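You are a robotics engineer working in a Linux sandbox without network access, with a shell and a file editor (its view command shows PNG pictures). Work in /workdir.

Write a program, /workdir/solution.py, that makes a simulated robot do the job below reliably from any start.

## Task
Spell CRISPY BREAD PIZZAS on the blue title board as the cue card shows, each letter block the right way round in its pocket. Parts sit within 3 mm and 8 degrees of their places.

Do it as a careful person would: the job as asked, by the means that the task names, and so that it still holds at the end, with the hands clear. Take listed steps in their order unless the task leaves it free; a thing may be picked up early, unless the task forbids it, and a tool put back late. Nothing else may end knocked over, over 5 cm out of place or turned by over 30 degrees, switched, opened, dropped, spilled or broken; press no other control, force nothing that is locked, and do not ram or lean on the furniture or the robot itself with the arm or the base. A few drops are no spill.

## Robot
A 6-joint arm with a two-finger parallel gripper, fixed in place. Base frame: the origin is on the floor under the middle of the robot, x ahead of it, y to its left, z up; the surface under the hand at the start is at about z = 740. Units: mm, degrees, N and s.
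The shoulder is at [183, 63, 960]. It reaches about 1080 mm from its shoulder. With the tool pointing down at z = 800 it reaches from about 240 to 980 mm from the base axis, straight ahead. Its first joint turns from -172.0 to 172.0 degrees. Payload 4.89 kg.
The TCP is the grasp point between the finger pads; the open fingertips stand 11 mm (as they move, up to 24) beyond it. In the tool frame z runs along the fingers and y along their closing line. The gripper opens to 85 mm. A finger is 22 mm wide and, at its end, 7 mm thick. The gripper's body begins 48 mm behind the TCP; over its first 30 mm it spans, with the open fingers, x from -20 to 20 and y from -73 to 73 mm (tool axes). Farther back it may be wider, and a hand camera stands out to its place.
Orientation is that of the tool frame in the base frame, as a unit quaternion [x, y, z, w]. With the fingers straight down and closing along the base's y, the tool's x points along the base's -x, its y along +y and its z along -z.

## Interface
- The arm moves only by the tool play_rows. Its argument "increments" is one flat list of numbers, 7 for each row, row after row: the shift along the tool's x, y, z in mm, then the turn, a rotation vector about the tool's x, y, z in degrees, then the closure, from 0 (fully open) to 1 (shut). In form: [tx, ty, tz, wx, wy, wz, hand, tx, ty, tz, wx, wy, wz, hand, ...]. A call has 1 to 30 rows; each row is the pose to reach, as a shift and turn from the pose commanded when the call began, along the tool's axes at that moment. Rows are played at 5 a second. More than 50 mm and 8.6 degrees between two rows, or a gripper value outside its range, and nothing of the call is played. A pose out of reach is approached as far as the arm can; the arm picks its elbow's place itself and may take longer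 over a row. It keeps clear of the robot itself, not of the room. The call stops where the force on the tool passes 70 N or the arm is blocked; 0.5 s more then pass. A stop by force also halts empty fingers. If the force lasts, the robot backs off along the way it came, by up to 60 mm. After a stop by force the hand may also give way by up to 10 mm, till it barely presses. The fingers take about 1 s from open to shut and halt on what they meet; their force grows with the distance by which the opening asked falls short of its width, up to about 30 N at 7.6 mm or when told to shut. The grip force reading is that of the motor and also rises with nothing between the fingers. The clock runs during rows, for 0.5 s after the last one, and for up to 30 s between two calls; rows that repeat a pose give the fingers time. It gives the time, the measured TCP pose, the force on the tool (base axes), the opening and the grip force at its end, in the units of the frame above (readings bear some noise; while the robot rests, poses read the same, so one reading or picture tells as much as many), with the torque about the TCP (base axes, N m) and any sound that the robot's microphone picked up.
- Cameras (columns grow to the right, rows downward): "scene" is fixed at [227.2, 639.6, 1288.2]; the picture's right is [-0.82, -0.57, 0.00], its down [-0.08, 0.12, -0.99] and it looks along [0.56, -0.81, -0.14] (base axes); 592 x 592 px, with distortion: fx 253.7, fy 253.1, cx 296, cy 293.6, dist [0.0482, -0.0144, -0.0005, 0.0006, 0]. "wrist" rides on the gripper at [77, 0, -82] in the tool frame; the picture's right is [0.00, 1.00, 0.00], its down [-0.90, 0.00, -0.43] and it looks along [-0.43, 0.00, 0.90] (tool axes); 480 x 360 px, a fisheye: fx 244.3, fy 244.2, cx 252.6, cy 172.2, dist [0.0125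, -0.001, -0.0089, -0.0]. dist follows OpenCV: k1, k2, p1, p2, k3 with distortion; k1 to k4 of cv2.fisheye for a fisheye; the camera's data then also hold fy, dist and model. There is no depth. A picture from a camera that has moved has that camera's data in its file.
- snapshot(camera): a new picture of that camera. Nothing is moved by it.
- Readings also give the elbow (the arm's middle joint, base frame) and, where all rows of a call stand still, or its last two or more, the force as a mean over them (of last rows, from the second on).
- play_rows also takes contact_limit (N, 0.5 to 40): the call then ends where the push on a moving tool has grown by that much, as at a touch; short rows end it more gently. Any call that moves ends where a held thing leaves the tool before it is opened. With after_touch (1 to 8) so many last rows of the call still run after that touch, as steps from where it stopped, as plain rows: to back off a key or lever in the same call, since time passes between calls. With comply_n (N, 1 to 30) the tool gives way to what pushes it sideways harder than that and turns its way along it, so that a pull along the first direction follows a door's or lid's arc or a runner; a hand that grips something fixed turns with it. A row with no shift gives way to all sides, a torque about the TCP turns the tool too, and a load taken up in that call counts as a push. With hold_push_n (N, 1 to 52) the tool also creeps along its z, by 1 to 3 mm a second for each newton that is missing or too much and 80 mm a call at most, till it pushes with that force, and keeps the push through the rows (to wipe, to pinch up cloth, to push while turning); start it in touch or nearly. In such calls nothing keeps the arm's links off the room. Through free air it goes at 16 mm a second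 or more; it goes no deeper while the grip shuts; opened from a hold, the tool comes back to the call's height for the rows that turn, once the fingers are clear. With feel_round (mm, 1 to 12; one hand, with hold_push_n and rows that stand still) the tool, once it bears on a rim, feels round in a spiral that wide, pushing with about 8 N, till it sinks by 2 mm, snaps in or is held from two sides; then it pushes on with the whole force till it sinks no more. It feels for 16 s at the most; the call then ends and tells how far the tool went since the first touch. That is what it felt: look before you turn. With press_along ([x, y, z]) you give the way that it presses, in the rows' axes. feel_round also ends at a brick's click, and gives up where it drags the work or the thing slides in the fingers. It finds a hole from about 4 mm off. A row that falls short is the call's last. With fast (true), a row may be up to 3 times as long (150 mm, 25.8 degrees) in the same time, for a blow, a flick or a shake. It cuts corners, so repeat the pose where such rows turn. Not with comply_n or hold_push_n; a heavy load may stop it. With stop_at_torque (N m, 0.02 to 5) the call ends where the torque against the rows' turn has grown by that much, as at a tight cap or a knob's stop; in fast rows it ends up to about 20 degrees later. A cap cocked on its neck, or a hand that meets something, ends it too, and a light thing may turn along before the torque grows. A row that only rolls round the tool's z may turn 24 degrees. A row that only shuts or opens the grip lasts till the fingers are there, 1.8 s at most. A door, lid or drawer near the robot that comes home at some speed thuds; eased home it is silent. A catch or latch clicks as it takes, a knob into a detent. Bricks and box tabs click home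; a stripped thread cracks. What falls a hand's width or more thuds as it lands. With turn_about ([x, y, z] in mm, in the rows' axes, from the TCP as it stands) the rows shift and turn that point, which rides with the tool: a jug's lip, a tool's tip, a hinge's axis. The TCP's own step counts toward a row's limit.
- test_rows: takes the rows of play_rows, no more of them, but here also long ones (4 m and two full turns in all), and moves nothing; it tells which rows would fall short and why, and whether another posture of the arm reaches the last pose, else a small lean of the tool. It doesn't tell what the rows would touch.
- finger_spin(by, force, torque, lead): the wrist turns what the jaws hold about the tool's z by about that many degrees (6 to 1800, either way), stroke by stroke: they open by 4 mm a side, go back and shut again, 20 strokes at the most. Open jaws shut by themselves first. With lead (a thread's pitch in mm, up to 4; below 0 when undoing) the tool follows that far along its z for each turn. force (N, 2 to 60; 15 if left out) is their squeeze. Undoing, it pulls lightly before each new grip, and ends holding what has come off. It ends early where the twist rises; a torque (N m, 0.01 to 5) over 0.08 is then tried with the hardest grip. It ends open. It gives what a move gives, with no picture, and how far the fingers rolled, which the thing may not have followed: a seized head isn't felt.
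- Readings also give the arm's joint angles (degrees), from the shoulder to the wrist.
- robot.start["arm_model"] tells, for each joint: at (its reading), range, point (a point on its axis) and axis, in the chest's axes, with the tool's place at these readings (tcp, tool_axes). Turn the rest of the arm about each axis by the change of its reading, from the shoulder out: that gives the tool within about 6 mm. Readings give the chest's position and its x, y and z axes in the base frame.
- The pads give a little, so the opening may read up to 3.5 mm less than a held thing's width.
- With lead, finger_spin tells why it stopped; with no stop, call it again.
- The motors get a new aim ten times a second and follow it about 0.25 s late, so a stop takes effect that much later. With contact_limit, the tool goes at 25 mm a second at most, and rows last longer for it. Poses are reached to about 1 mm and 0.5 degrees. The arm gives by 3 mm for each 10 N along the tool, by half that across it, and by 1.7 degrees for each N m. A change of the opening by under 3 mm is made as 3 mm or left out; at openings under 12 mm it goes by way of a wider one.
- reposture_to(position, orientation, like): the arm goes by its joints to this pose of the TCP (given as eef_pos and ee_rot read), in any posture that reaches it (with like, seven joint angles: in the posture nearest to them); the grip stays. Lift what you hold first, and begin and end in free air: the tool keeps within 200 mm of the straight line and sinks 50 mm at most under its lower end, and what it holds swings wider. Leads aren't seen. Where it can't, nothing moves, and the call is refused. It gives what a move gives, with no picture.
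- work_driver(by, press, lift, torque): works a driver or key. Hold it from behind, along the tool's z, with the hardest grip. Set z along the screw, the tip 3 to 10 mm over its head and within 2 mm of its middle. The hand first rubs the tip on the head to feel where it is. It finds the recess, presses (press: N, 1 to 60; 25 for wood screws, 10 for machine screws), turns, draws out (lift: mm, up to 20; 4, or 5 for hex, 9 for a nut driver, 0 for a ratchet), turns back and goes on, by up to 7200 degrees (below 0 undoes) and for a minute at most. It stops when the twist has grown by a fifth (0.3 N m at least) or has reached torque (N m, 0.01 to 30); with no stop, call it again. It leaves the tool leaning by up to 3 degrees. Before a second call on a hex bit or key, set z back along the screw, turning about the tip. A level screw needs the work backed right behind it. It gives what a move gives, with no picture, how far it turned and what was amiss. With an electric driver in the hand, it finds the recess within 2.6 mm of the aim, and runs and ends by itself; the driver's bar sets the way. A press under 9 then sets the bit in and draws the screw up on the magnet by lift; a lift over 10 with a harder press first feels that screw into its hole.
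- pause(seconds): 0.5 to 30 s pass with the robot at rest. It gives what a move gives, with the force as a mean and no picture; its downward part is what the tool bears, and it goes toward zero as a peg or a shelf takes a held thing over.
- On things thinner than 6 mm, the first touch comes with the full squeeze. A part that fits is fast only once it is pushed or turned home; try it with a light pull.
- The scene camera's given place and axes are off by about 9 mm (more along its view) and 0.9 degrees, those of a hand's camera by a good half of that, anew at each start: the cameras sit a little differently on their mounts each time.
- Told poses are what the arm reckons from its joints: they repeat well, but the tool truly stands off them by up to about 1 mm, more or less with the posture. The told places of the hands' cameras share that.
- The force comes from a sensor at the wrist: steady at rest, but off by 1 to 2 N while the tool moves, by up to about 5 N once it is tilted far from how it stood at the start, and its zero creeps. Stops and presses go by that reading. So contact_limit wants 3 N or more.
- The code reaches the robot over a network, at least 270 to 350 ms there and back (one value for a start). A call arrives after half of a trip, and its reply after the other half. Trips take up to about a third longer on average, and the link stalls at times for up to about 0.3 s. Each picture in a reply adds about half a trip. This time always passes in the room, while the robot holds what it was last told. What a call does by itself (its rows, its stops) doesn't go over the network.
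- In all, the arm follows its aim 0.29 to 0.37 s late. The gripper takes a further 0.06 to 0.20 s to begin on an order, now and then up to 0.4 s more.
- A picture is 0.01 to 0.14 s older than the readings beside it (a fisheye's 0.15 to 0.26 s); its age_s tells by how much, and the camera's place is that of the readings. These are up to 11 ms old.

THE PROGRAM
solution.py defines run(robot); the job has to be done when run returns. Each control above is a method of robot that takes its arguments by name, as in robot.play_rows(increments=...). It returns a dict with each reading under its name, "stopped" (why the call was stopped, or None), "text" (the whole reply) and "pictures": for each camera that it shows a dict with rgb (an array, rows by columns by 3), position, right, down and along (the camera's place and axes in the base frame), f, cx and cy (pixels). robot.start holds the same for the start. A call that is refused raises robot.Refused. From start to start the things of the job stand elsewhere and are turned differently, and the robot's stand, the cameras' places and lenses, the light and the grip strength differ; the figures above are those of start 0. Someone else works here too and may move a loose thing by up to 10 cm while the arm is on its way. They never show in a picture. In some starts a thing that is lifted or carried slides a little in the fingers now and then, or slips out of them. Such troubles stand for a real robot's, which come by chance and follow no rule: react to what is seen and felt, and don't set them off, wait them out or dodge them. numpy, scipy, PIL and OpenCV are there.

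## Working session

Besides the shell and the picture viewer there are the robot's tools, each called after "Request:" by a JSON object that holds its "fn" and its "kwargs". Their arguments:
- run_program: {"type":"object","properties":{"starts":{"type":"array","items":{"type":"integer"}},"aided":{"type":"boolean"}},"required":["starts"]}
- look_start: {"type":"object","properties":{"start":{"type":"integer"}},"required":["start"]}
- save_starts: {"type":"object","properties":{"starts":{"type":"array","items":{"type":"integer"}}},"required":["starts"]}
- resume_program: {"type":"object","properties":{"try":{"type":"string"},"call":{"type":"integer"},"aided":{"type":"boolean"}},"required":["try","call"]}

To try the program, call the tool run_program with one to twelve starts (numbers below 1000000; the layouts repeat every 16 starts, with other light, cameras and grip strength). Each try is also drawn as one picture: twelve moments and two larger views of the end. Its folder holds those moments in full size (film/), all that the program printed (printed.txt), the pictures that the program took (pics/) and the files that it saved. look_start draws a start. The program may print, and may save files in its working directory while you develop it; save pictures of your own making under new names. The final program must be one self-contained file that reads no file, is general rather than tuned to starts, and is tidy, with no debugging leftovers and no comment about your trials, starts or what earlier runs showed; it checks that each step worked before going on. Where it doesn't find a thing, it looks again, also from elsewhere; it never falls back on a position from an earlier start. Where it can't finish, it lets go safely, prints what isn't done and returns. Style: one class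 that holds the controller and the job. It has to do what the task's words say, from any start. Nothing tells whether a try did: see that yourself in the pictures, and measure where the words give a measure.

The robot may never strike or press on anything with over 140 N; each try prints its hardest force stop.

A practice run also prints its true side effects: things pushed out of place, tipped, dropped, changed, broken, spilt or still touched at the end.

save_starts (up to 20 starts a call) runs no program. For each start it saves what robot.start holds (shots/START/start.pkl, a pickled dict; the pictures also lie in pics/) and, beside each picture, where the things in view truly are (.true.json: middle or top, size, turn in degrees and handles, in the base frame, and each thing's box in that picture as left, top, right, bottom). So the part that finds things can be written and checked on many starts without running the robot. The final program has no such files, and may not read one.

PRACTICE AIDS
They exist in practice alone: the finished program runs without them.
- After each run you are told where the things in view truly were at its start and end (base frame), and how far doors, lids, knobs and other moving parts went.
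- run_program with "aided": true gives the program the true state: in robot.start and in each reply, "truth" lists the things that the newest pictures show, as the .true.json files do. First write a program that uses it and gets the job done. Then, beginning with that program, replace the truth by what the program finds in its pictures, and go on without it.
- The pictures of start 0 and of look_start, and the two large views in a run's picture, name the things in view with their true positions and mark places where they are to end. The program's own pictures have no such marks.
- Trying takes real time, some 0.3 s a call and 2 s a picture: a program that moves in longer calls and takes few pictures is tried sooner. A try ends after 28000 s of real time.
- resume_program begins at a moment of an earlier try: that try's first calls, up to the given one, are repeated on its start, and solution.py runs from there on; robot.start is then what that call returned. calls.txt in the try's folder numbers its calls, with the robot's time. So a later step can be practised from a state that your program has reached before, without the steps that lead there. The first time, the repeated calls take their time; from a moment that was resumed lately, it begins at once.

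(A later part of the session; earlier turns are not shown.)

```bash
cd /workdir && cat src/b_vision.py
```

```text
    # ----------------------------------------------------------------------- pictures

    def look(self):
        """Take a wrist picture and sort its pixels by colour."""
        shot = self.robot.snapshot(camera="wrist")["pictures"]["wrist"]
        rgb = np.asarray(shot["rgb"], np.float32)
        red, green, blue = cv2.split(cv2.GaussianBlur(rgb, (0, 0), 0.6))
        tint = (blue - red) / (blue + red + 60)
        warm = (tint < -0.05) & (red > 0.3 * np.percentile(rgb.max(2), 90))
        colour = np.select([tint > 0.2, warm], [BLUE, WARM], UNKNOWN).astype(np.uint8)
        told = frame(shot["position"], shot["right"], shot["along"])
        return SimpleNamespace(
            rgb=rgb, tint=tint, colour=colour, redness=(red - 2 * green + blue) / (red + 50) * (red > blue),
            told=told, camera=told @ self.mount, tool=self.tool(), dist=np.asarray(shot["dist"]),
            focal=np.array([shot["f"], shot["fy"]]), centre=np.array([shot["cx"], shot["cy"]]))

    def observe(self, tipped_near=None):
        """Take a picture and learn from it about the held block, the board, the table and the blocks.

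        Blocks that do not lie face up are read only round the point tipped_near."""
        view = self.look()
        view.shows_held = self.held is not None and self.measure_held(view)
        self.black_out(view)
        view.shows_board = self.board_distance(view.tool[:3, 3]) < 50 and self.track_board(view)
        self.note_ground(view)
        self.note_blocks(view, tipped_near)
        return view

    def black_out(self, view):
        """Remove the held block and the cue card's panel from a picture."""
        shapes = [self.silhouette(view, view.tool @ self.held.pose)] if self.held else []
        if self.card is not None:
            angle = np.linspace(0, 2 * np.pi, 80)
            ring = np.clip(1.5 * np.c_[np.cos(angle), np.sin(angle), 0 * angle], -1, 1)
            px = self.project(view, apply(self.card, ring * np.r_[CARD_PANEL_HALF + 6, 0]))
            shapes.append(px.round().astype(np.int32))
        for image, shape in product((view.rgb, view.redness, view.colour), shapes):
            cv2.fillPoly(image, [shape], 0)

    def silhouette(self, view, block_pose):
        px = self.project(view, lattice(block_pose, BLOCK_HALF + 1.0))
        return cv2.convexHull(px.round().astype(np.int32))

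    @staticmethod
    def project(view, points, camera=None):
        """Pixels at which points of the base frame appear."""
        camera = view.camera if camera is None else camera
        local = (points - camera[:3, 3]) @ camera[:3, :3]
        angle = np.arctan2(np.hypot(local[..., 0], local[..., 1]), local[..., 2])[..., None]
        limited = np.minimum(angle, 1.3)
        bent = angle * np.polyval(np.r_[view.dist[::-1], 1], limited ** 2)
        return view.centre + view.focal * bent * unit(local[..., :2])

    @staticmethod
    def cast(view, px, origin, normal=UP):
        """Points in which the rays of pixels meet a plane; rays that miss it end far away."""
        flat = (np.asarray(px, float) - view.centre) / view.focal
        angle = bent = norm(flat, axis=-1, keepdims=True)
        for _ in range(5):
            angle = bent / np.polyval(np.r_[view.dist[::-1], 1], angle ** 2)
        rays = np.concatenate([unit(flat) * np.sin(angle), np.cos(angle)], -1) @ view.camera[:3, :3].T
        eye = view.camera[:3, 3]
        length = np.dot(origin - eye, normal) / (rays @ normal + 1e-12)
        return eye + rays * np.where(length > 0, length, 1e5)[..., None]

    def sample(self, view, image, points, smooth=cv2.INTER_LINEAR):
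        return lookup(image, self.project(view, points), smooth)

    def find_edges(self, view, where, edges, reach, colour):
        """Seek each edge point of a posed model within reach of where it should appear."""
        points = apply(where, edges.point)
        px = self.project(view, points)
        along = unit(self.project(view, points + edges.along @ where[:3, :3].T) - px)
        across = np.c_[along[:, 1], -along[:, 0]]
        scale = ((self.project(view, points + edges.bright @ where[:3, :3].T) - px) * across).sum(1)
        across *= np.sign(scale)[:, None]
        step = np.maximum(reach * np.abs(scale), 2.0)[:, None] / 12
        line = px[:, None] + across[:, None] * (step * np.arange(-13, 14))[..., None]
        rows = np.arange(len(px))
        profile = sum(lookup(view.rgb, line + along[:, None] * s, cv2.INTER_CUBIC) for s in (-1, 0, 1))
        profile = np.dstack([profile, profile.min(2)])[rows, :, edges.channel]
        rise = cv2.GaussianBlur(np.gradient(profile, axis=1), (5, 1), 1.0) / step
        peak = rise[:, 1:-1].argmax(1) + 1
        before, best, after = (rise[rows, peak + k] for k in (-1, 0, 1))
        offset = peak - 13 + 0.5 * (before - after) / np.minimum(before - 2 * best + after, -1e-6)
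        found = px + across * step * np.clip(offset, -13, 13)[:, None]

        eye = unit(apply(inv(where), view.camera[:3, 3]) - edges.point)
        facing, inward = (eye * edges.normal).sum(1), (eye * edges.bright).sum(1)
        sides = found[:, None] + across[:, None] * [[-2.2], [2.2]]
        dark, bright = lookup(colour, sides, cv2.INTER_NEAREST).T
        shade, light = lookup(view.rgb, sides).min(2).T
        stark = (shade < 0.8 * light) & (lookup(view.redness, sides).max(1) < INK)
        visible = np.select(
            [edges.kind == kind for kind in ("rim", "border", "face", "side")],
            [(dark == BLUE) & (bright == BLUE) & (inward < 0.6 * facing),
             (dark == BLUE) & (bright == WARM) & (inward < -0.05 * facing),
             stark, stark & (facing > 0.2) & (inward > 0.02)], True)
        visible &= ((line > 1) & (line < np.array(colour.shape[::-1]) - 2)).all((1, 2))
        good = visible & (best >= np.maximum(before, after)) & (best > 0.025 * profile.mean(1))
        return SimpleNamespace(point=edges.point[good], kind=edges.kind[good], px=found[good],
                               across=across[good], scale=np.abs(scale[good]),
                               sought=edges.kind[visible])

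    def misfit(self, view, where, seen, camera=None):
        """Distances in pixels between found edges and those of the posed model."""
        return ((seen.px - self.project(view, apply(where, seen.point), camera)) * seen.across).sum(1)

    def fit(self, view, where, edges, reaches, sigma, prior=None, colour=None):
        """Pose a model by its edges; sigma is how far it may stray from prior in its own axes.

        Returns the pose and the edges found, with those that fit marked."""
        prior = where if prior is None else prior
        colour = view.colour if colour is None else colour
        x = np.r_[between(prior, where), 0.0]
        for reach in reaches:
            seen = self.find_edges(view, prior @ pose(x[:3], x[3:6]), edges, reach, colour)
            swell = (seen.kind == "ink") * seen.scale
            slack = max(0.35, 0.3 * reach * np.median(np.r_[seen.scale, 1.0]) - 0.3)
            weight = np.ones(len(seen.px))

            def errors(x):
                return self.misfit(view, prior @ pose(x[:3], x[3:6]), seen) - x[6] * swell

            for _ in range(4):
                error = errors(x)
                weight = 1 / (1 + (error / slack) ** 2) / (2 * slack) ** 2
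                slopes = np.column_stack([(errors(x + d) - error) / 0.01 for d in np.eye(7) * 0.01])
                stiffness = np.r_[sigma, 0.2] ** -2.0
                x -= np.linalg.solve(slopes.T * weight @ slopes + np.diag(stiffness),
                                     slopes.T @ (weight * error) + stiffness * x)
        seen.fits = np.abs(errors(x)) < 0.8
        return prior @ pose(x[:3], x[3:6]), seen

    # ---------------------------------------------------------------- board and card

    def fit_board(self, view, guess, reaches, sigma):
        """The board's pose near a guess and the edges that show it, or None."""
        colour = view.colour.copy()
        for where in [b.pose for b in self.blocks] + [self.seat(i, guess) for i in self.filled]:
            if norm(where[:3, 3] - guess[:3, 3]) < 200:
                cv2.fillConvexPoly(colour, self.silhouette(view, where), UNKNOWN)
        where, seen = self.fit(view, guess, self.board_edges, reaches, sigma, colour=colour)
        if seen.fits.sum() < max(30, 0.5 * len(seen.sought)):
            return None
        for axis, side in product((0, 1), (-1, 1)):
            for margin, wrong in ((-7.0, WARM), (28.0, BLUE)):
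                strip = np.zeros((30, 3))
                strip[:, axis] = side * (BOARD_HALF[axis] + margin)
                strip[:, 1 - axis] = np.linspace(-0.9, 0.9, 30) * BOARD_HALF[1 - axis]
                strip[:, 2] = -2 * BOARD_HALF[2] * (margin > 0)
                near = self.sample(view, colour, apply(where, strip), cv2.INTER_NEAREST)
                hidden = margin > 0 and self.beyond_board(view, where, apply(where, strip))
                if ((near == wrong) & ~np.asarray(hidden)).sum() > max(6, 0.5 * (near != UNKNOWN).sum()):
                    return None
        return where, seen

    def beyond_board(self, view, where, points):
        """Which points on the table the board hides from the camera."""
        crossing = self.cast(view, self.project(view, points), where[:3, 3])
        return box_distance(crossing, where, BOARD_HALF + 6) < 0

    def search_board(self, view):
        """Find the board anywhere in a picture by its outline and heading."""
        cell, side = 5.0, np.arange(-40, 41) * 5.0
        below = view.camera[:3, 3]
        plane = grid(below[0] + np.arange(-700, 701, cell), below[1] + np.arange(-700, 701, cell), self.top)
        colour = self.sample(view, view.colour, plane, cv2.INTER_NEAREST)
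        outline = np.float32(colour == BLUE) - 0.5 * np.float32(colour == WARM)
        red = self.sample(view, view.rgb[..., 0].copy(), plane)
        if not (colour == BLUE).any():
            return None
        white = np.float32((red > 1.6 * np.median(red[colour == BLUE])) & (colour != WARM))
        guesses = []
        for yaw in range(-180, 180, 4):
            x, y, _ = np.moveaxis(apply(pose(turn=-UP * yaw), grid(side, side)), -1, 0)
            over = np.maximum(np.abs(x) - BOARD_HALF[0], np.abs(y) - BOARD_HALF[1])
            shape = np.float32(over < 0) - 1.5 * np.float32((over > 5) & (over < 30))
            words = np.float32((np.abs(x) < HEADING_HALF[0]) & (np.abs(y - HEADING_Y) < HEADING_HALF[1]))
            score = (cv2.matchTemplate(outline, shape, cv2.TM_CCORR)
                     + 2 * cv2.matchTemplate(white, words, cv2.TM_CCORR))
            _, best, _, (col, row) = cv2.minMaxLoc(score)
            guesses.append((best, yaw, plane[row + 40, col + 40]))
        _, yaw, middle = max(guesses, key=lambda guess: guess[0])
        fits = [self.fit_board(view, pose(middle, UP * (yaw + flip)), (14, 9, 5, 3, 2), (30, 30, 10, 1, 1, 6))
                for flip in (0, 180)]
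        return max(filter(None, fits), key=lambda fit: fit[1].fits.sum(), default=None)

    def track_board(self, view):
        """Follow the board if a picture shows that it has moved; False if it does not show the board."""
        fit = (self.fit_board(view, self.board, (3, 2, 1.5), (2, 2, 0.7, 0.15, 0.15, 1))
               or self.search_board(view))
        if fit is None:
            return False
        where, seen = fit
        if (np.abs(self.misfit(view, self.board, seen))[seen.fits] > 3.5).sum() > 3:
            self.put_board(where)
        return True

    def put_board(self, where):
        """Record the board's pose; if it has moved, what was known of loose blocks on it is void."""
        before, self.board = self.board, pose([*where[:2, 3], self.top], UP * heading(where[:3, 0]))
        if before is not None and not is_near(before, self.board, 6, 3):
            self.blocks = [b for b in self.blocks if not self.on_board(b)
                           and box_distance(b.pose[:3, 3], before, BOARD_HALF * (1, 1, 9)) > 0]

    def fit_card(self, view):
        """Update the cue card's pose from the outline of its blue panel."""
        def card(x):
            return (pose([x[0], x[1], self.table + CARD_PANEL_Z], UP * (x[2] - 90))
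                    @ pose(turn=(90 - CARD_LEAN, 0, 0)))

        def errors(x, px):
            where = card(x)
            flat = apply(inv(where), self.cast(view, px, where[:3, 3], where[:3, 2]))
            return np.minimum((np.abs(flat[:, :2]) - CARD_PANEL_HALF).max(1), 500)

        blue = np.uint8(view.colour == BLUE)
        blue[cv2.erode(view.rgb.max(2), np.ones((7, 7))) < 0.25 * np.median(view.rgb.max(2))] = 2
        contours = cv2.findContours(np.uint8(blue == 1), cv2.RETR_EXTERNAL, cv2.CHAIN_APPROX_NONE)[0]
        clear = cv2.dilate(blue, np.ones((3, 3))) < 2
        for contour in sorted(contours, key=len, reverse=True)[:3]:
            px = contour[:, 0]
            if len(px) < 150 or self.board_distance(self.cast(view, px.mean(0), self.board[:3, 3])) < 0:
                continue
            hull = cv2.convexHull(contour)
            px = np.array([p for p in px if clear[p[1], p[0]]
                           and cv2.pointPolygonTest(hull, p.astype(float), True) < 3], float)
            if len(px) < 100:
                continue
            middle = self.cast(view, px.mean(0), UP * (self.table + CARD_PANEL_Z))
            toward = heading(middle - view.camera[:3, 3])
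            best = min((least_squares(errors, [*middle[:2], toward + turn], args=(px,), loss="soft_l1")
                        for turn in (-35, 0, 35)), key=lambda result: result.cost)
            if np.median(np.abs(best.fun)) < 4:
                self.card = card(best.x)
                return True
        return False

    def board_distance(self, point):
        """Level distance of a point from the board; negative over it."""
        return box_distance(point, self.board, np.r_[BOARD_HALF[:2], 1e4])

    def on_board(self, block):
        return self.board_distance(block.pose[:3, 3]) < 8

    def seat(self, index, board=None):
        """The pose of a block that sits in a pocket."""
        _, x, y = POCKETS[index]
        return (self.board if board is None else board) @ pose([x, y, BLOCK_HALF[2] - POCKET_DEPTH])

    def sits_in(self, block, index):
        error = between(self.seat(index), block.pose)
        return (block.letter == POCKETS[index][0] and np.hypot(*error[:2]) < 4.5
                and abs(error[2]) < 2.6 and np.abs(error[3:]).max() < 6)

    def open_pockets(self, letter=None):
        return [i for i, pocket in enumerate(POCKETS)
                if i not in self.filled and letter in (None, pocket[0])]

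    # -------------------------------------------------------------------------- table

    def note_ground(self, view):
        """Chart which parts of the table a picture shows bare and which may bear blocks."""
        px = self.project(view, self.cells)
        colour = lookup(view.colour, px, cv2.INTER_NEAREST)
        tint, redness = (lookup(cv2.blur(image, (3, 3)), px) for image in (view.tint, view.redness))
        if self.wood is None:
            round_board = (colour == WARM) & (np.abs(self.board_distance(self.cells) - 70) < 50)
            if round_board.sum() < 50:
                return
            self.wood = np.percentile(tint[round_board], 65), np.percentile(redness[round_board], 35)
        kind = np.select([colour == BLUE, redness > self.wood[1] + 0.05, tint < self.wood[0] + 0.05],
                         [COVERED, LEAD, BARE], COVERED)
        eye = view.camera[:3, 3]
        seen = (colour != UNKNOWN) & (apart(self.cells, eye) < 1.7 * (eye[2] - self.table))
        self.chart[seen] = kind[seen]

    def over_table(self):
        """Which cells of the chart lie well inside the part of the table that has been seen."""
        bare = cv2.morphologyEx(np.uint8(self.chart == BARE), cv2.MORPH_OPEN, np.ones((5, 5)))
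        inside = np.zeros_like(bare)
        if bare.any():
            cv2.fillConvexPoly(inside, cv2.convexHull(cv2.findNonZero(bare)), 1)
        return (cv2.erode(inside, np.ones((7, 7))) > 0) & (apart(self.cells, ARM_AXIS) < 1120)

    def free_spots(self, near):
        """A few bare places on the table within easy reach, the nearest first."""
        bare = cv2.medianBlur(np.uint8(self.chart == BARE), 3)
        room = cv2.distanceTransform(bare, cv2.DIST_L2, 3) * CHART_CELL
        good = ((room > 42) & (np.abs(apart(self.cells, ARM_AXIS) - 560) < 190)
                & (self.board_distance(self.cells) > 60))
        for block in self.blocks:
            good &= apart(self.cells, block.pose[:3, 3]) > 75
        points, spots = self.cells[good], []
        while len(points) and len(spots) < 4:
            spots.append(points[apart(points, near).argmin()])
            points = points[apart(points, spots[-1]) > 70]
        return spots

    def floors_at(self, point):
        """The heights at which a block may rest at a point."""
        if self.board_distance(point) < 0:
            return np.array([self.top - POCKET_DEPTH, self.top])
        return np.array([self.table, self.table + TRAY_FLOOR])

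    # ------------------------------------------------------------------------- blocks

    def red_marks(self, view):
        """The blobs of ink in a picture that are large enough to read: mask, pixel and rough place."""
        count, labels, stats, middles = cv2.connectedComponentsWithStats(np.uint8(view.redness > INK))
        marks = []
        for i in range(1, count):
            place = self.cast(view, middles[i], UP * self.top)
            scale = view.focal[0] / norm(place - view.camera[:3, 3])
            if scale > 0.8 and 12 < stats[i, cv2.CC_STAT_AREA] / scale ** 2 < 900:
                marks.append(SimpleNamespace(mask=labels == i, px=middles[i], place=place))
        return marks

    def read_mark(self, view, mark, normals):
        """The block whose letter a red blob is, if its face looks along one of the normals."""
        near = cv2.dilate(np.uint8(mark.mask), np.ones((5, 5))) > 0
        strength = view.rgb[..., 0] - view.rgb[..., 1]
        ink = np.float32(np.clip(2 * strength / np.percentile(strength[mark.mask], 85) - 0.5, 0, 1) * near)
        eye, side = view.camera[:3, 3], (np.arange(72) - 35.5) * 0.7
        guesses = []
        for normal in normals:
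            facing = np.dot(unit(eye - mark.place), normal)
            if facing < max(0.35, 0.58 * norm(eye - mark.place) / view.focal[0]):
                continue
            plane = frame(mark.place, np.cross(normal, (0.3, 0.2, 1.0)), normal)
            seen = polar_print(self.sample(view, ink, apply(plane, grid(side, side))), 0.7)
            for letter, glyph in self.glyphs.items() if seen else ():
                match = np.fft.irfft((seen.spectrum * glyph.print.spectrum.conj()).sum(0))
                middle = eye + (apply(plane, [*seen.middle, 0]) - eye) * glyph.print.size / seen.size
                if self.table - 15 < middle[2] < self.top + 70:
                    face = frame(middle, plane[:3, 0], normal) @ pose(turn=UP * match.argmax() * 360 / POLAR_STEPS)
                    guesses.append((match.max(), letter, face @ pose([*-glyph.print.middle, -BLOCK_HALF[2]])))
        guesses.sort(key=lambda guess: -guess[0])
        found = [self.fit_block(view, letter, where) for match, letter, where in guesses[:4]
                 if match > max(0.6, guesses[0][0] - 0.06)]
        return max(filter(None, found), key=lambda block: block.match, default=None)

    def fit_block(self, view, letter, where):
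        """Refine a block's pose, or give None if the picture shows no such block there."""
        glyph = self.glyphs[letter]
        where, seen = self.fit(view, where, glyph.edges, (2.5, 1.8, 1.5), (20, 20, 20, 8, 8, 20))
        side = (np.arange(52) - 25.5) * 0.5
        face = self.sample(view, view.rgb, apply(where, grid(side, side, BLOCK_HALF[2])))
        if letter in TWO_WAY_LETTERS:
            # These letters barely show which end is up; the wood's dark streak runs below the middle.
            margins = face[:, np.r_[0:6, 46:52]].mean(1)
            yellow = margins[:, 0] / (margins[:, 2] + 1)
            if yellow[29:37].mean() > yellow[15:23].mean():
                where, face = where @ pose(turn=UP * 180), face[::-1, ::-1]
        match = -likeness(face[..., 1] / (face[..., 0] + 1), glyph.face)
        outline = (seen.fits & (seen.kind != "ink")).sum()
        hidden = np.percentile(face[..., 0], 4) < 0.5 * np.median(face[..., 0])
        if match < 0.88 or outline < 10 or hidden or not self.table - 8 < underside(where) < self.top + 45:
            return None
        return SimpleNamespace(letter=letter, pose=where, match=match)

    def settle(self, view, block):
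        """Refit a block that lies flat at the height of the table, a tray, a pocket or the board."""
        middle = block.pose[:3, 3]
        heights = self.floors_at(middle) + BLOCK_HALF[2]
        height = heights[np.abs(heights - middle[2]).argmin()]
        distance = norm(middle - view.camera[:3, 3])
        if tilt(block.pose[:3, 2]) < distance / 26 and abs(height - middle[2]) < distance / 40:
            place = self.cast(view, self.project(view, middle), UP * height)
            block.pose = self.fit(view, frame(place, block.pose[:3, 0], UP), self.glyphs[block.letter].edges,
                                  (1.5,), (9, 9, 0.1, 0.05, 0.05, 9))[0]

    def note_blocks(self, view, tipped_near):
        """Read the blocks in a picture; view.loose and view.seated tell what it showed."""
        tipped = [pose(turn=UP * yaw)[:3, :3] @ pose(turn=(0, angle, 0))[:3, 2]
                  for angle, step in ((30, 45), (60, 30), (90, 20)) for yaw in range(0, 360, step)]
        read, view.loose, view.seated = [], [], set()
        for mark in self.red_marks(view):
            block = self.read_mark(view, mark, [UP])
            if block is None and tipped_near is not None and apart(mark.place, tipped_near) < 130:
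                block = self.read_mark(view, mark, tipped)
            if block is not None and not self.overlaps(block, read):
                self.settle(view, block)
                if not self.on_board(block) or view.shows_board and not self.is_sunk(block):
                    read.append(block)
        seats = np.array([self.seat(i)[:3, 3] for i in range(len(POCKETS))])
        for block in read:
            distances = norm(seats - block.pose[:3, 3], axis=1)
            index = int(distances.argmin())
            if self.sits_in(block, index) and norm(seats[index] - view.camera[:3, 3]) < 185:
                view.seated.add(index)
            elif index not in self.filled or distances[index] > 11:
                view.loose.append(block)
        self.filled |= view.seated
        self.blocks = view.loose + [old for old in self.blocks
                                    if not self.overlaps(old, read) and not self.is_gone(view, old)]

    def is_sunk(self, block):
        """Whether a reading puts a block where none can be, below the floor it stands over."""
        return underside(block.pose) < self.floors_at(block.pose[:3, 3]).min() - 4

    @staticmethod
    def overlaps(block, others):
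        return any(norm(block.pose[:3, 3] - other.pose[:3, 3]) < 16 for other in others)

    def is_gone(self, view, block):
        """Whether a picture clearly shows no letter where a known block should show one."""
        eye, side = view.camera[:3, 3] - block.pose[:3, 3], np.linspace(-13, 13, 14)
        if block.letter is None or norm(eye) > 280 or np.dot(unit(eye), block.pose[:3, 2]) < 0.6:
            return False
        px = self.project(view, apply(block.pose, grid(side, side, BLOCK_HALF[2])))
        clear = lookup(view.colour, px, cv2.INTER_NEAREST) != UNKNOWN
        return clear.mean() > 0.9 and lookup(view.redness, px).max() < 0.9 * INK

    def note_blank(self, view, near, reach):
        """Find a block near a point that hides its letter, lying face down or on its side."""
        pale, side = cv2.GaussianBlur(view.rgb.min(2), (0, 0), 0.7), np.arange(-reach - 24, reach + 25, 2.0)
        guesses = []
        for yaw, depth in product(range(0, 180, 10), (15, 9)):
            points = apply(pose([*near[:2], self.top], UP * yaw), grid(side, side))
            patch = self.sample(view, pale, points)
            inside = cv2.erode(patch, np.ones((depth - 2, 13)))
            strips = cv2.blur(patch, (11, 1)), cv2.blur(patch, (1, depth - 4))
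            outside = np.max([np.roll(strips[axis], sign * (half // 2 + 3), axis)
                              for axis, half in enumerate((depth, 15)) for sign in (-1, 1)], 0)
            contrast = (inside - outside) / (inside + 30) * (apart(points, near) < reach)
            contrast[self.sample(view, view.tint, points) > 0.03] = 0
            best = np.unravel_index(contrast.argmax(), contrast.shape)
            guesses.append((contrast[best], yaw, depth, points[best]))
        for contrast, yaw, depth, point in sorted(guesses, key=lambda guess: -guess[0])[:4]:
            block = self.fit_blank(view, point, yaw, depth) if contrast > 0.04 else None
            if block is not None and not self.overlaps(block, [b for b in self.blocks if b.letter]):
                self.blocks = [block] + [old for old in self.blocks if not self.overlaps(old, [block])]
                return block
        return None

    def fit_blank(self, view, point, yaw, depth):
        """Pose a block by a plain upper face that reaches depth to either side of its long axis."""
        half_height = BLOCK_HALF[1:].sum() - depth
        height = self.floors_at(point).mean() + 2 * half_height
        place = self.cast(view, self.project(view, point), UP * height)
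        edges = edge_table(rectangle_edges(pose(), (BLOCK_HALF[0], depth), 1.5, -1, 3, "face"))
        face, seen = self.fit(view, pose(place, UP * yaw), edges, (4, 2.5, 1.5), (9, 9, 2, 1, 1, 9))
        if seen.fits.sum() < 0.7 * len(edges.point):
            return None
        if np.dot(face[:3, 1], place - view.camera[:3, 3]) < 0:
            face = face @ pose(turn=UP * 180)
        # A block on its side has its letter on the far side, unless the near one shows ink.
        near_side, side = face @ pose([0, -depth, -half_height], (90, 0, 0)), np.linspace(-10, 10, 21)
        inked = self.sample(view, view.redness, apply(near_side, grid(side, side))).max() > 0.8 * INK
        turn = 180 if depth > half_height else 90 if inked else -90
        return SimpleNamespace(letter=None, pose=face @ pose(-UP * half_height, (turn, 0, 0)))

    def read_held(self, view, expected):
        """Readings of the block in the fingers, each with how far from expected it may lie."""
        if self.held.letter:
            yield self.fit_block(view, self.held.letter, expected), (3.0, 8.0)
        face = apply(expected, UP * BLOCK_HALF[2])
        px = self.project(view, face)
        normals = [apply(pose(turn=view.tool[:3, 1] * angle), expected[:3, 2])
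                   for angle in (0, -15, 15, -30, 30)]
        for mark in sorted(self.red_marks(view), key=lambda mark: norm(mark.px - px))[:2]:
            if norm(mark.px - px) < 50:
                mark.place = self.cast(view, mark.px, face, expected[:3, 2])
                yield self.read_mark(view, mark, normals), (22.0, 181.0)

    def measure_held(self, view):
        """Update the pose of the held block in the tool frame; False if it cannot be read."""
        expected = view.tool @ self.held.pose
        for block, limits in self.read_held(view, expected):
            if block is None:
                continue
            where = block.pose
            if block.letter in TWO_WAY_LETTERS and np.dot(where[:3, 0], expected[:3, 0]) < -0.5:
                where = where @ pose(turn=UP * 180)
            if not is_near(expected, where, *limits):
                continue
            # Tilt and depth are known better from the grip than from a picture, unless they changed.
            edges, shift = self.glyphs[block.letter].edges, between(expected, where)
            if np.hypot(*shift[3:5]) < 4.5:
                level = expected @ pose([*shift[:2], 0], UP * shift[5])
                where = self.fit(view, level @ pose(UP * shift[2]), edges, (1.5,), (3, 3, 3, 0.02, 0.02, 3))[0]
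                if abs(between(expected, where)[2]) < 1.5:
                    where = self.fit(view, level, edges, (2, 1.5), (3, 3, 0.02, 0.02, 0.02, 3))[0]
            self.held = SimpleNamespace(letter=block.letter, pose=inv(view.tool) @ where)
            return True
        return False
```

```bash
cd /workdir && cat src/c_motion.py
```

```text
    # -------------------------------------------------------------- reach and clearance

    @staticmethod
    def arm(tool):
        """How the arm stands for a tool pose: stretch, last joint's roll and its zero, wrist housings."""
        z = tool[:3, 2]
        wrist = tool[:3, 3] - WRIST_TO_TCP * z - ARM_AXIS
        radius = np.hypot(*wrist[:2])
        swing = np.arctan2(wrist[1], wrist[0]) - np.arcsin(WRIST_SIDE / max(radius, WRIST_SIDE))
        side = np.array([-np.sin(swing), np.cos(swing), 0.0])
        zero = unit(np.cross(side, z))
        corner = wrist + WRIST_LINK * zero
        forearm = corner - WRIST_SIDE * side
        return SimpleNamespace(
            radius=radius, stretch=norm(forearm - UP * SHOULDER_Z), zero=zero,
            roll=np.degrees(np.arctan2(np.dot(np.cross(zero, tool[:3, 0]), z), np.dot(zero, tool[:3, 0]))),
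            housings=ARM_AXIS + np.array([corner, forearm]))

    def reaches(self, tool, slack=0.0):
        arm = self.arm(tool)
        return (arm.stretch <= MAX_STRETCH + slack and abs(arm.roll) <= MAX_ROLL + slack
                and arm.radius > 260 - 10 * slack)

    def leaned(self, tool, pivot, limit=45):
        """The pose, leaned about a point just as far as the arm needs to stretch out to it."""
        axis = unit(np.cross(tool[:3, 3] - ARM_AXIS, UP))
        for angle in range(limit + 1):
            out = pose(pivot, axis * angle) @ pose(-pivot) @ tool
            if self.arm(out).stretch <= MAX_STRETCH:
                break
        return out

    def hand(self, tool, gap, grip=None):
        """Spheres (x, y, z, radius) that stand for the hand, the wrist and a block held by grip."""
        gap = max(gap, 2 * BLOCK_HALF[0])
        tip = np.interp(gap, *TIP_AT_GAP)
        spheres = np.array(HAND_SPHERES + [(x, side * (gap / 2 + out), tip - back, 0)
                                           for out, back in FINGER_SECTION for side in (-1, 1)
                                           for x in (-11, -5.5, 0, 5.5, 11)], float)
        if grip is not None:
            spheres = np.vstack([spheres, np.pad(lattice(grip), ((0, 0), (0, 1)))])
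        spheres[:, :3] = apply(tool, spheres[:, :3])
        return np.vstack([spheres, np.c_[self.arm(tool).housings, [WRIST_RADIUS] * 2]])

    def clearance(self, tool, gap, grip=None, target=None):
        """The least distance of the hand from the table and all known things but the target block."""
        spheres = self.hand(tool, gap, grip)
        floor = self.table + TRAY_FLOOR
        if target is not None:
            floor = np.clip(underside(target.pose), self.table, floor)
        blocks = [b.pose for b in self.blocks if b is not target] + [self.seat(i) for i in self.filled]
        boxes = [(where, BLOCK_HALF) for where in blocks if norm(where[:3, 3] - tool[:3, 3]) < 190]
        if self.board is not None:
            boxes.append((raised(self.board, -BOARD_HALF[2]), BOARD_HALF))
        if self.card is not None:
            boxes.append((self.card, CARD_HALF + 8))
        distances = [spheres[:, 2] - floor] + [box_distance(spheres[:, :3], *box) for box in boxes]
        return (np.min(distances, 0) - spheres[:, 3]).min()

    def lifted(self, tool, extra=0.0, grip=None):
        """The pose raised, if need be, to the height at which the hand travels."""
        grip = self.held.pose if self.held else grip
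        spheres = self.hand(tool, AROUND, grip)
        height = self.top + extra + (PASS if grip is None else CARRY)
        return raised(tool, max(0.0, height - (spheres[:, 2] - spheres[:, 3]).min()))

    # ------------------------------------------------------------------------- motion

    def play(self, poses, contact_limit=None):
        """Move through poses. True if a touch ended a guarded move; any other stop is a setback."""
        guard = {} if contact_limit is None else {"contact_limit": contact_limit}
        for first in range(0, len(poses), 20):
            part = poses[first:first + 20]
            rows = [[*between(self.aim, where), 1 - self.gap / WIDE] for where in part]
            self.reading = self.robot.play_rows(increments=np.ravel(rows).tolist(), **guard)
            stopped, tool = self.reading["stopped"], self.tool()
            offset = 0.3 * between(part[-1], tool)
            self.aim = tool if stopped else part[-1] @ pose(offset[:3], offset[3:])
            if self.held and (self.reading["finger_gap"] < 24 or "left the tool" in str(stopped)):
                self.held, self.lost = None, tool[:3, 3]
                raise RuntimeError("a block slipped out of the fingers")
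            if stopped and guard:
                return True
            if stopped or not is_near(part[-1], tool, 8, 4):
                raise RuntimeError(f"a move fell short: {stopped}")
        return False

    def path(self, start, end):
        """Rows from one pose to another; the wrist rolls the way that its range allows."""
        if is_near(start, end, 0.5, 0.3):
            return []
        rolls = self.arm(start).roll, self.arm(end).roll
        count = int(norm(end[:3, 3] - start[:3, 3]) / (25 if self.held else 42)) + 1
        while True:
            poses = []
            for share in np.arange(1, count + 1) / count:
                mix = (1 - share) * start + share * end
                mix[:3, 2] = unit(mix[:3, 2])
                poses.append(frame(mix[:3, 3], self.arm(mix).zero, mix[:3, 2])
                             @ pose(turn=UP * np.interp(share, (0, 1), rolls)))
            turn = max(norm(between(a, b)[3:]) for a, b in zip([start] + poses, poses))
            needed = np.ceil(max(count * turn, abs(rolls[1] - rolls[0]) / 2) / 7.6)
            if needed <= count:
                return poses
            count = int(needed)

    def travel(self, target, gap=None):
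        """Go to a pose in free air: up, across on the first route that is clear, and down."""
        if gap is not None and not self.held:
            self.gap = gap
        grip = self.held.pose if self.held else None
        routes = []
        for extra, inward in product((0, 40, 220), (0, 140)):
            ends = [self.lifted(where, extra) for where in (self.aim, target)]
            ends = [where if self.reaches(where, 4) else self.leaned(where, where[:3, 3]) for where in ends]
            detour = [pose(unit(ARM_AXIS - where[:3, 3] * (1, 1, 0)) * inward) @ where for where in ends]
            stops = [self.aim, ends[0], *detour, ends[1], target]
            legs = [self.path(a, b) for a, b in zip(stops, stops[1:])]
            room = min((self.clearance(where, self.gap, grip) if self.reaches(where, 6) else -50
                        for leg in legs[1:] for where in leg), default=50)
            routes.append((room, sum(legs, [])))
            if room > 5:
                break
        room, poses = max(routes, key=lambda route: route[0])
        if room < -8:
            raise RuntimeError("no clear way leads there")
        self.play(poses + [target])

    def rise(self):
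        """Go straight up to travelling height."""
        poses = self.path(self.aim, self.lifted(self.aim))
        self.play(poses)

    def descend(self, target, contact_limit):
        """Come down on a pose from straight above; the height over it at which a touch ended that."""
        above = raised(target, max(0.0, self.aim[2, 3] - target[2, 3]))
        if not is_near(self.aim, above, 8, 6):
            self.travel(self.lifted(target))
        height = max(0.0, self.aim[2, 3] - target[2, 3])
        heights = np.r_[np.arange(height, 12, -4.5), np.arange(min(height, 10), 0, -2.0), 0.0]
        if self.play([raised(target, h) for h in heights], contact_limit):
            return self.tool()[2, 3] - target[2, 3]
        return None

    def feel_round(self):
        """Let a block that bears on a pocket's rim feel its way in."""
        self.reading = self.robot.play_rows(
            increments=[0, 0, 0, 0, 0, 0, 1 - self.gap / WIDE] * 3, hold_push_n=SEAT_PUSH, feel_round=3,
            press_along=(-self.aim[2, :3]).tolist())
        self.aim = self.tool()

    def set_gap(self, gap):
        self.gap = gap
        self.play([self.aim])

    def go_look(self, point, height, yaw, gap=WIDE):
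        """Bring the camera over a point, facing as near to the direction yaw as there is room for."""
        point = np.r_[point[:2], self.top]
        grip = self.held.pose if self.held else None
        for back, turn in product((0, 50, 120), sorted(range(-180, 180, 15), key=abs)):
            spot = point + UP * (height + back / 2) + unit(ARM_AXIS - point * (1, 1, 0)) * back
            tool = self.leaned(pointing_down(spot, yaw + turn), point)
            if self.reaches(tool) and self.clearance(tool, gap, grip) > 8:
                return self.travel(tool, gap)
        raise RuntimeError("there is no room for a look")

    def facing(self, tool=None):
        """The direction in which the camera faces."""
        return heading(-(self.aim if tool is None else tool)[:3, 0])
```

```bash
cd /workdir && cat src/d_job.py
```

```text
    # ---------------------------------------------------------------- getting ready

    def find_board(self):
        """Look for the board near where it last was, and then from all over the table."""
        lookouts = [((x, y), OVERVIEW) for x, y in ((600, 0), (550, -320), (550, 320), (420, 0), (720, -150))]
        if self.board is not None:
            lookouts.insert(0, (self.board[:2, 3], SEARCH_LOOK))
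        for point, height in lookouts:
            self.go_look(point, height, 0)
            view = self.look()
            self.black_out(view)
            fit = self.search_board(view)
            if fit is not None:
                return self.put_board(fit[0])
        raise RuntimeError("the title board is not in sight")

    def go_overview(self, yaw=0, aside=0):
        x, y = self.board[:2, 3]
        self.go_look((min(x - 60, 700), y + aside), OVERVIEW, yaw)

    def find_card(self):
        """Find the cue card, which the hand has to keep clear of."""
        for yaw in (0, 25, -25):
            self.go_overview(yaw)
            if self.fit_card(self.look()):
                return

    def view_board(self, offset, height, yaw):
        """A picture of the board with the edges found in it, or None."""
        self.go_look(self.board[:2, 3] + offset, height, yaw)
        view = self.look()
        self.black_out(view)
        fit = self.search_board(view)
        if fit is None:
            return None
        self.put_board(fit[0])
        return view, fit[1]

    def adjust_mount(self, shots):
        """Solve for the camera's mount and the board's pose; False if the pictures disagree."""
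        def board(x):
            return pose([x[6], x[7], self.top], UP * x[8])

        def misfits(x):
            return [self.misfit(view, board(x), seen, view.told @ pose(x[:3], x[3:6]))[seen.fits]
                    for view, seen in shots]

        if None in shots:
            return False
        start = np.r_[between(np.eye(4), self.mount), self.board[:2, 3], heading(self.board[:3, 0])]
        x = least_squares(lambda x: np.concatenate(misfits(x) + [x[:3] / 20, x[3:6] / 2]), start,
                          loss="soft_l1", f_scale=0.3).x
        if max(np.median(np.abs(errors)) for errors in misfits(x)) > 0.8:
            return False
        self.mount, self.board = pose(x[:3], x[3:6]), board(x)
        return True

    def touch_board(self):
        """Feel the height of the board's face beside its short row of pockets."""
        gap = 2 * BLOCK_HALF[0]
        spots = [apply(self.board, (side * (BOARD_HALF[0] - 18), ROW_Y[1], 0)) for side in (-1, 1)]
        for spot, turn in product(sorted(spots, key=norm), (0, 180)):
            tool = pointing_down(spot + UP * np.interp(gap, *TIP_AT_GAP), heading(self.board[:3, 0]) + turn)
            tool = self.leaned(raised(tool, PASS), spot + UP * PASS)
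            if self.reaches(tool) and self.clearance(raised(tool, 12 - PASS), gap) > 5:
                self.travel(tool, gap)
                touched = self.descend(raised(tool, -PASS - 12), TOUCH) is not None
                if touched:
                    self.top = self.hand(self.tool(), gap)[:, 2].min()
                self.rise()
                return touched
        return False

    def calibrate(self):
        """Find how the camera sits on the hand from pictures of the board and a touch on it."""
        for _ in range(4):
            top = self.top
            shots = [self.view_board(*view) for view in CALIBRATION_VIEWS[:-1]]
            if (self.adjust_mount(shots) and self.touch_board()
                    and self.adjust_mount(shots + [self.view_board(*CALIBRATION_VIEWS[-1])])):
                return
            self.top = top
            self.find_board()
        raise RuntimeError("the camera could not be calibrated on the board")

    # ------------------------------------------------------------------ finding blocks

    def missing(self):
        """How many of the blocks that are still needed have no known place."""
        known = Counter(block.letter for block in self.blocks + [self.held] if block)
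        needed = Counter(POCKETS[i][0] for i in self.open_pockets())
        return max(0, sum((needed - known).values()) - known[None])

    def search_places(self):
        """Places and camera directions from which to look for missing blocks, the likeliest first."""
        if self.lost is not None:
            facing = self.facing()
            yield from ((self.lost, facing + turn) for turn in (0, 120, -120))
            yield self.board[:3, 3], 0
        for yaw, aside in ((0, 0), (-40, -200), (40, 200)):
            self.go_overview(yaw, aside)
            if not aside:
                self.fit_card(self.look())
            self.observe()
            leads = np.float32((self.chart == LEAD) & self.over_table())
            for _ in range(10):
                if leads.sum() < 2:
                    break
                point = self.cells.reshape(-1, 3)[cv2.GaussianBlur(leads, (0, 0), 9).argmax()]
                leads[apart(self.cells, point) < 110] = 0
                yield point, yaw
            if not aside:
                yield self.board[:3, 3], 0
            if not aside and self.lost is not None:
                table = self.cells[self.over_table()]
                for angle in np.radians(range(0, 360, 60)) if len(table) else ():
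                    wanted = self.lost + 150 * np.array([np.cos(angle), np.sin(angle), 0])
                    yield table[apart(table, wanted).argmin()], 0

    def search(self):
        """Look round until every block that is still needed has been seen."""
        views = []
        for point, yaw in self.search_places():
            try:
                self.go_look(point, SEARCH_LOOK - 30 * (self.lost is not None), yaw)
            except RuntimeError:
                self.rise()
                continue
            views.append(self.observe(tipped_near=point))
            for view in views[::-1] if len(views) == 3 else views[3:][-1:]:
                if self.missing() and self.lost is not None:
                    self.note_blank(view, view.tool[:3, 3], 130)
            if not self.missing():
                return True
        return False

    def look_closely(self, block, yaw):
        """The block as a close look shows it, or None if it is no longer loose at that place."""
        middle = block.pose[:3, 3]
        for turn in (0, 60, -60):
            self.go_look(middle, CLOSE_LOOK, yaw + turn, AROUND)
            view = self.observe(tipped_near=middle)
            for seen in view.loose:
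                if self.overlaps(seen, [block]):
                    return seen
            blank = self.note_blank(view, middle, 20) if block.letter is None else None
            if blank is not None:
                return blank
            if all(known is not block for known in self.blocks):
                break
        self.blocks = [known for known in self.blocks if known is not block]
        self.lost = middle
        return None

    # ------------------------------------------------------------------ planning grips

    def insertion(self, grip, index):
        """The tool pose that seats a block held by grip, or None if there is no room or reach."""
        seat = self.seat(index)
        if any(box_distance(lattice(seat), b.pose, BLOCK_HALF).min() < 1 for b in self.blocks
               if apart(b.pose[:3, 3], seat[:3, 3]) > 6):
            return None
        hover = raised(seat, POCKET_DEPTH + CARRY)
        tool = self.leaned(hover @ inv(grip), apply(hover, -UP * BLOCK_HALF[2]), 24)
        if not self.reaches(tool) or abs(grip[1, 1]) < 0.9:
            return None
        tool = raised(tool, self.top - POCKET_DEPTH - underside(tool @ grip))
        return tool if self.clearance(raised(tool, 2.5), SNUG) > 0 else None

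    def resting_place(self, grip, spots, max_turn=180):
        """The pose in which a block held by grip can be put on the table, face up if possible."""
        closing = inv(grip)[:3, 1]
        axis = np.eye(3)[np.abs(closing).argmax()]
        for turn in (angle for angle in (0, 90, -90, 180) if abs(angle) <= max_turn):
            lying = pose(turn=axis * turn)
            if tilt(-(lying @ inv(grip))[:3, 2]) > MAX_TILT:
                continue
            for spot, yaw in product(spots, sorted(range(-180, 180, 30), key=abs)):
                rest = pose([*spot[:2], self.table - underside(lying)],
                            UP * (heading(self.board[:3, 0]) + yaw)) @ lying
                tool = rest @ inv(grip)
                if (self.reaches(tool, -6) and self.reaches(self.lifted(tool, grip=grip))
                        and self.clearance(tool, AROUND, target=SimpleNamespace(pose=rest)) > 1):
                    return rest
        return None

    def grips(self, block):
        """Every way to come at a block from above, the most upright and deepest first."""
        stances = [(0, block.pose)]
        if 5 < tilt(block.pose[:3, 2]) < 35:
            stances.append((12, frame(block.pose[:3, 3], block.pose[:3, 0], UP)))
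        options = []
        for (cost, stance), side, pitch in product(stances, (180, 0, 90, 270), range(-180, 180, 5)):
            hand = pose(turn=UP * side) @ pose(turn=(0, 180 + pitch, 0))
            axes = (stance @ hand)[:3, :3]
            if tilt(-axes[:, 2]) > MAX_TILT or abs(axes[2, 1]) > 0.6:
                continue
            for depth, gap in product((0.5, -1.5, -3.5, -5.5), (AROUND, SNUG)):
                place = hand @ pose(UP * (depth - np.interp(2 * BLOCK_HALF[0], *TIP_AT_GAP)))
                options.append(SimpleNamespace(
                    tool=stance @ place, grip=inv(place), gap=gap, side=side, pitch=abs(pitch),
                    cost=cost + 0.6 * tilt(-axes[:, 2]) + 0.5 * abs(pitch) - 3 * depth + AROUND - gap))
        return sorted(options, key=lambda option: option.cost)

    def plan_grip(self, block):
        """The best grip on a block: one that can seat it, else one that can lay it out better."""
        pockets = self.open_pockets(block.letter) if block.letter else []
        spots = self.free_spots(block.pose[:3, 3])
        options = [option for option in self.grips(block)
                   if not any(is_near(option.tool, failed, 6, 12) for failed in self.failed_grips)]
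        for option in options:
            option.room = None
        for margin, max_turn in [*product((2.0, 0.3), (None, 0, 90)), *product((0.3, -2.5), (0, 90, 180))]:
            for option in options:
                if max_turn is None and (option.side % 180 or option.pitch > 20):
                    continue
                if option.pitch > (max_turn or 0) + MAX_TILT:
                    continue
                if option.room is None:
                    reached = self.reaches(option.tool) and self.reaches(self.lifted(option.tool), 2)
                    option.room = self.clearance(option.tool, option.gap, target=block) if reached else -99
                if option.room < margin:
                    continue
                if (any(self.insertion(option.grip, i) is not None for i in pockets) if max_turn is None
                        else self.resting_place(option.grip, spots, max_turn) is not None):
                    return option
        return None

    # ------------------------------------------------------------------- moving blocks

    def pick(self, block, plan):
        """Look at a block closely, grip it and lift it."""
        block = self.look_closely(block, self.facing(plan.tool) if plan else 0)
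        if block is None or not (self.is_stray(block) or self.open_pockets(block.letter)):
            return
        plan = self.plan_grip(block)
        if plan is None:
            self.boxed_in.append(block)
            return
        if plan.gap != self.gap:
            self.set_gap(plan.gap)
        early = self.descend(plan.tool, TOUCH)
        if early is None or early < 3:
            self.set_gap(SQUEEZE)
            if abs(self.reading["finger_gap"] - 2 * BLOCK_HALF[0]) < 3.5:
                self.blocks = [known for known in self.blocks if known is not block]
                grip = inv(self.tool()) @ plan.tool @ plan.grip
                self.held = SimpleNamespace(letter=block.letter, pose=pose(grip[:3, 3] * (1, 0, 1)))
                self.held.pose[:3, :3] = plan.grip[:3, :3]
                return self.rise()
            self.set_gap(plan.gap)
        self.failed_grips.append(plan.tool)
        raise RuntimeError(f"the grip on block {block.letter} failed")

    def release(self, gap):
        """Open the fingers and lift them clear; the block is noted where it was let go."""
        block = SimpleNamespace(letter=self.held.letter, pose=self.tool() @ self.held.pose)
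        self.held = None
        self.blocks.append(block)
        self.set_gap(gap)
        self.rise()
        return block

    def choose_pocket(self):
        """An open pocket for the held block and the tool pose that seats it there."""
        for index in self.open_pockets(self.held.letter) if self.held.letter else ():
            tool = self.insertion(self.held.pose, index)
            if tool is not None:
                return index, tool
        return None, None

    def hover(self):
        """Hold the block over its pocket until a picture confirms both; None if that cannot be."""
        for _ in range(5):
            index, tool = self.choose_pocket()
            if index is None:
                break
            self.travel(raised(tool, POCKET_DEPTH + CARRY))
            view = self.observe()
            if not view.shows_board:
                self.find_board()
            elif not view.shows_held:
                break
            else:
                index, aimed = self.choose_pocket()
                if index is not None and is_near(tool, aimed, 8, 6):
                    return index, aimed
        return None, None

    def deliver(self):
        """Seat the held block in its pocket, or else lay it out on the table for a new grip."""
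        for _ in range(3):
            index, tool = self.hover()
            if index is None:
                return self.set_down()
            if self.insert(tool):
                self.release(SNUG)
                if index not in self.observe(tipped_near=tool[:3, 3]).seated:
                    self.check_pocket(index)
                return
            self.rise()
            self.find_board()
        self.set_down()
        raise RuntimeError("a block would not go into its pocket")

    def insert(self, tool):
        """Lower the held block into a pocket, feeling for it if it meets the rim; True if it sank in."""
        def depth():
            return self.top - underside(self.tool() @ self.held.pose)

        self.descend(raised(tool @ pose([-SLANT_BIAS, 0, 0]), -2.5), SEAT_PUSH)
        if -3 < depth() < POCKET_DEPTH - 2:
            self.feel_round()
        return depth() > POCKET_DEPTH / 2

    def set_down(self):
        """Put the held block on a free spot of the table."""
        for _ in range(4):
            rest = self.resting_place(self.held.pose, self.free_spots(self.aim[:3, 3]))
            if rest is None:
                break
            before = rest @ inv(self.held.pose)
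            self.travel(self.lifted(before))
            self.observe()
            tool = rest @ inv(self.held.pose)
            if not is_near(before, tool, 8, 6) or self.clearance(self.lifted(tool, -30), AROUND) < 0:
                continue
            height = self.descend(raised(tool, -10), TOUCH)
            if height is not None and height < 22:
                self.release(AROUND)
                return
            self.rise()
            self.chart[apart(self.cells, rest[:3, 3]) < 30] = COVERED
        raise RuntimeError("there is no place to put a block down")

    def check_pocket(self, index):
        """Look closely at a pocket; the pockets that the picture shows rightly filled."""
        middle = self.seat(index)[:3, 3]
        for turn in (0, 90):
            self.go_look(middle, CLOSE_LOOK, heading(self.board[:3, 0]) + 180 + turn)
            self.filled.discard(index)
            view = self.observe(tipped_near=middle)
            if not view.shows_board:
                self.find_board()
            elif index in view.seated:
                return view.seated
            middle = self.seat(index)[:3, 3]
        self.lost = middle
        return set()

    # ------------------------------------------------------------------------- the job

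    def is_stray(self, block):
        """Whether a block has to be moved whatever its letter: it hides it or lies on the board."""
        return block.letter is None or self.on_board(block)

    def next_block(self):
        """The block to move next and a grip for it: strays first, then the title in reading order."""
        needed = [POCKETS[i][0] for i in self.open_pockets()]
        strays = [b for b in self.blocks if self.is_stray(b)]
        wanted = sorted((b for b in self.blocks if b.letter in needed),
                        key=lambda b: (needed.index(b.letter), apart(b.pose[:3, 3], self.aim[:3, 3])))
        for block in strays + wanted:
            plan = self.plan_grip(block)
            if plan is not None or not self.overlaps(block, self.boxed_in):
                return block, plan
        return None, None

    def inspect(self):
        """Look at every pocket once more; True if the whole title stands."""
        unchecked = set(self.filled)
        while unchecked:
            index = min(unchecked)
            unchecked -= self.check_pocket(index) | {index}
        return not self.open_pockets()

    def spell(self):
        """Take one step after another until the title stands, recovering from setbacks."""
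        setbacks = given_up = 0
        for _ in range(MAX_STEPS):
            try:
                if self.held:
                    self.deliver()
                    continue
                if self.missing() > given_up and not self.search():
                    given_up = self.missing()
                block, plan = self.next_block()
                if block is not None:
                    self.pick(block, plan)
                elif not self.open_pockets():
                    if self.inspect():
                        return
                else:
                    setbacks += MAX_SETBACKS // 3
                    given_up, self.failed_grips, self.boxed_in, self.blocks = 0, [], [], []
            except (RuntimeError, self.robot.Refused) as setback:
                print("Setback:", setback)
                setbacks += 1
                self.back_off()
            if setbacks >= MAX_SETBACKS:
                return

    def back_off(self):
        """Get the hand clear after a setback."""
        try:
            self.rise()
        except (RuntimeError, self.robot.Refused) as setback:
            print("Setback:", setback)

    def let_go(self):
        """Put down a block that is still held, on a free spot or else right below."""
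        try:
            self.set_down()
        except RuntimeError:
            if self.held:
                self.descend(raised(self.aim, self.table - underside(self.aim @ self.held.pose) - 3), TOUCH)
                self.release(SNUG)

    def run(self):
        try:
            self.find_board()
            self.find_card()
            self.calibrate()
            self.spell()
        except (RuntimeError, self.robot.Refused) as trouble:
            print("Stopped:", trouble)
        try:
            if self.held:
                self.let_go()
            self.rise()
            if self.board is not None:
                self.go_overview()
        except (RuntimeError, self.robot.Refused) as trouble:
            print("Could not park the arm:", trouble)
        empty = [f"{POCKETS[i][0]} (pocket {i + 1})" for i in self.open_pockets()]
        print("Not done: " + ", ".join(empty) if empty else "The title is laid.")


def run(robot):
    Speller(robot).run()
```

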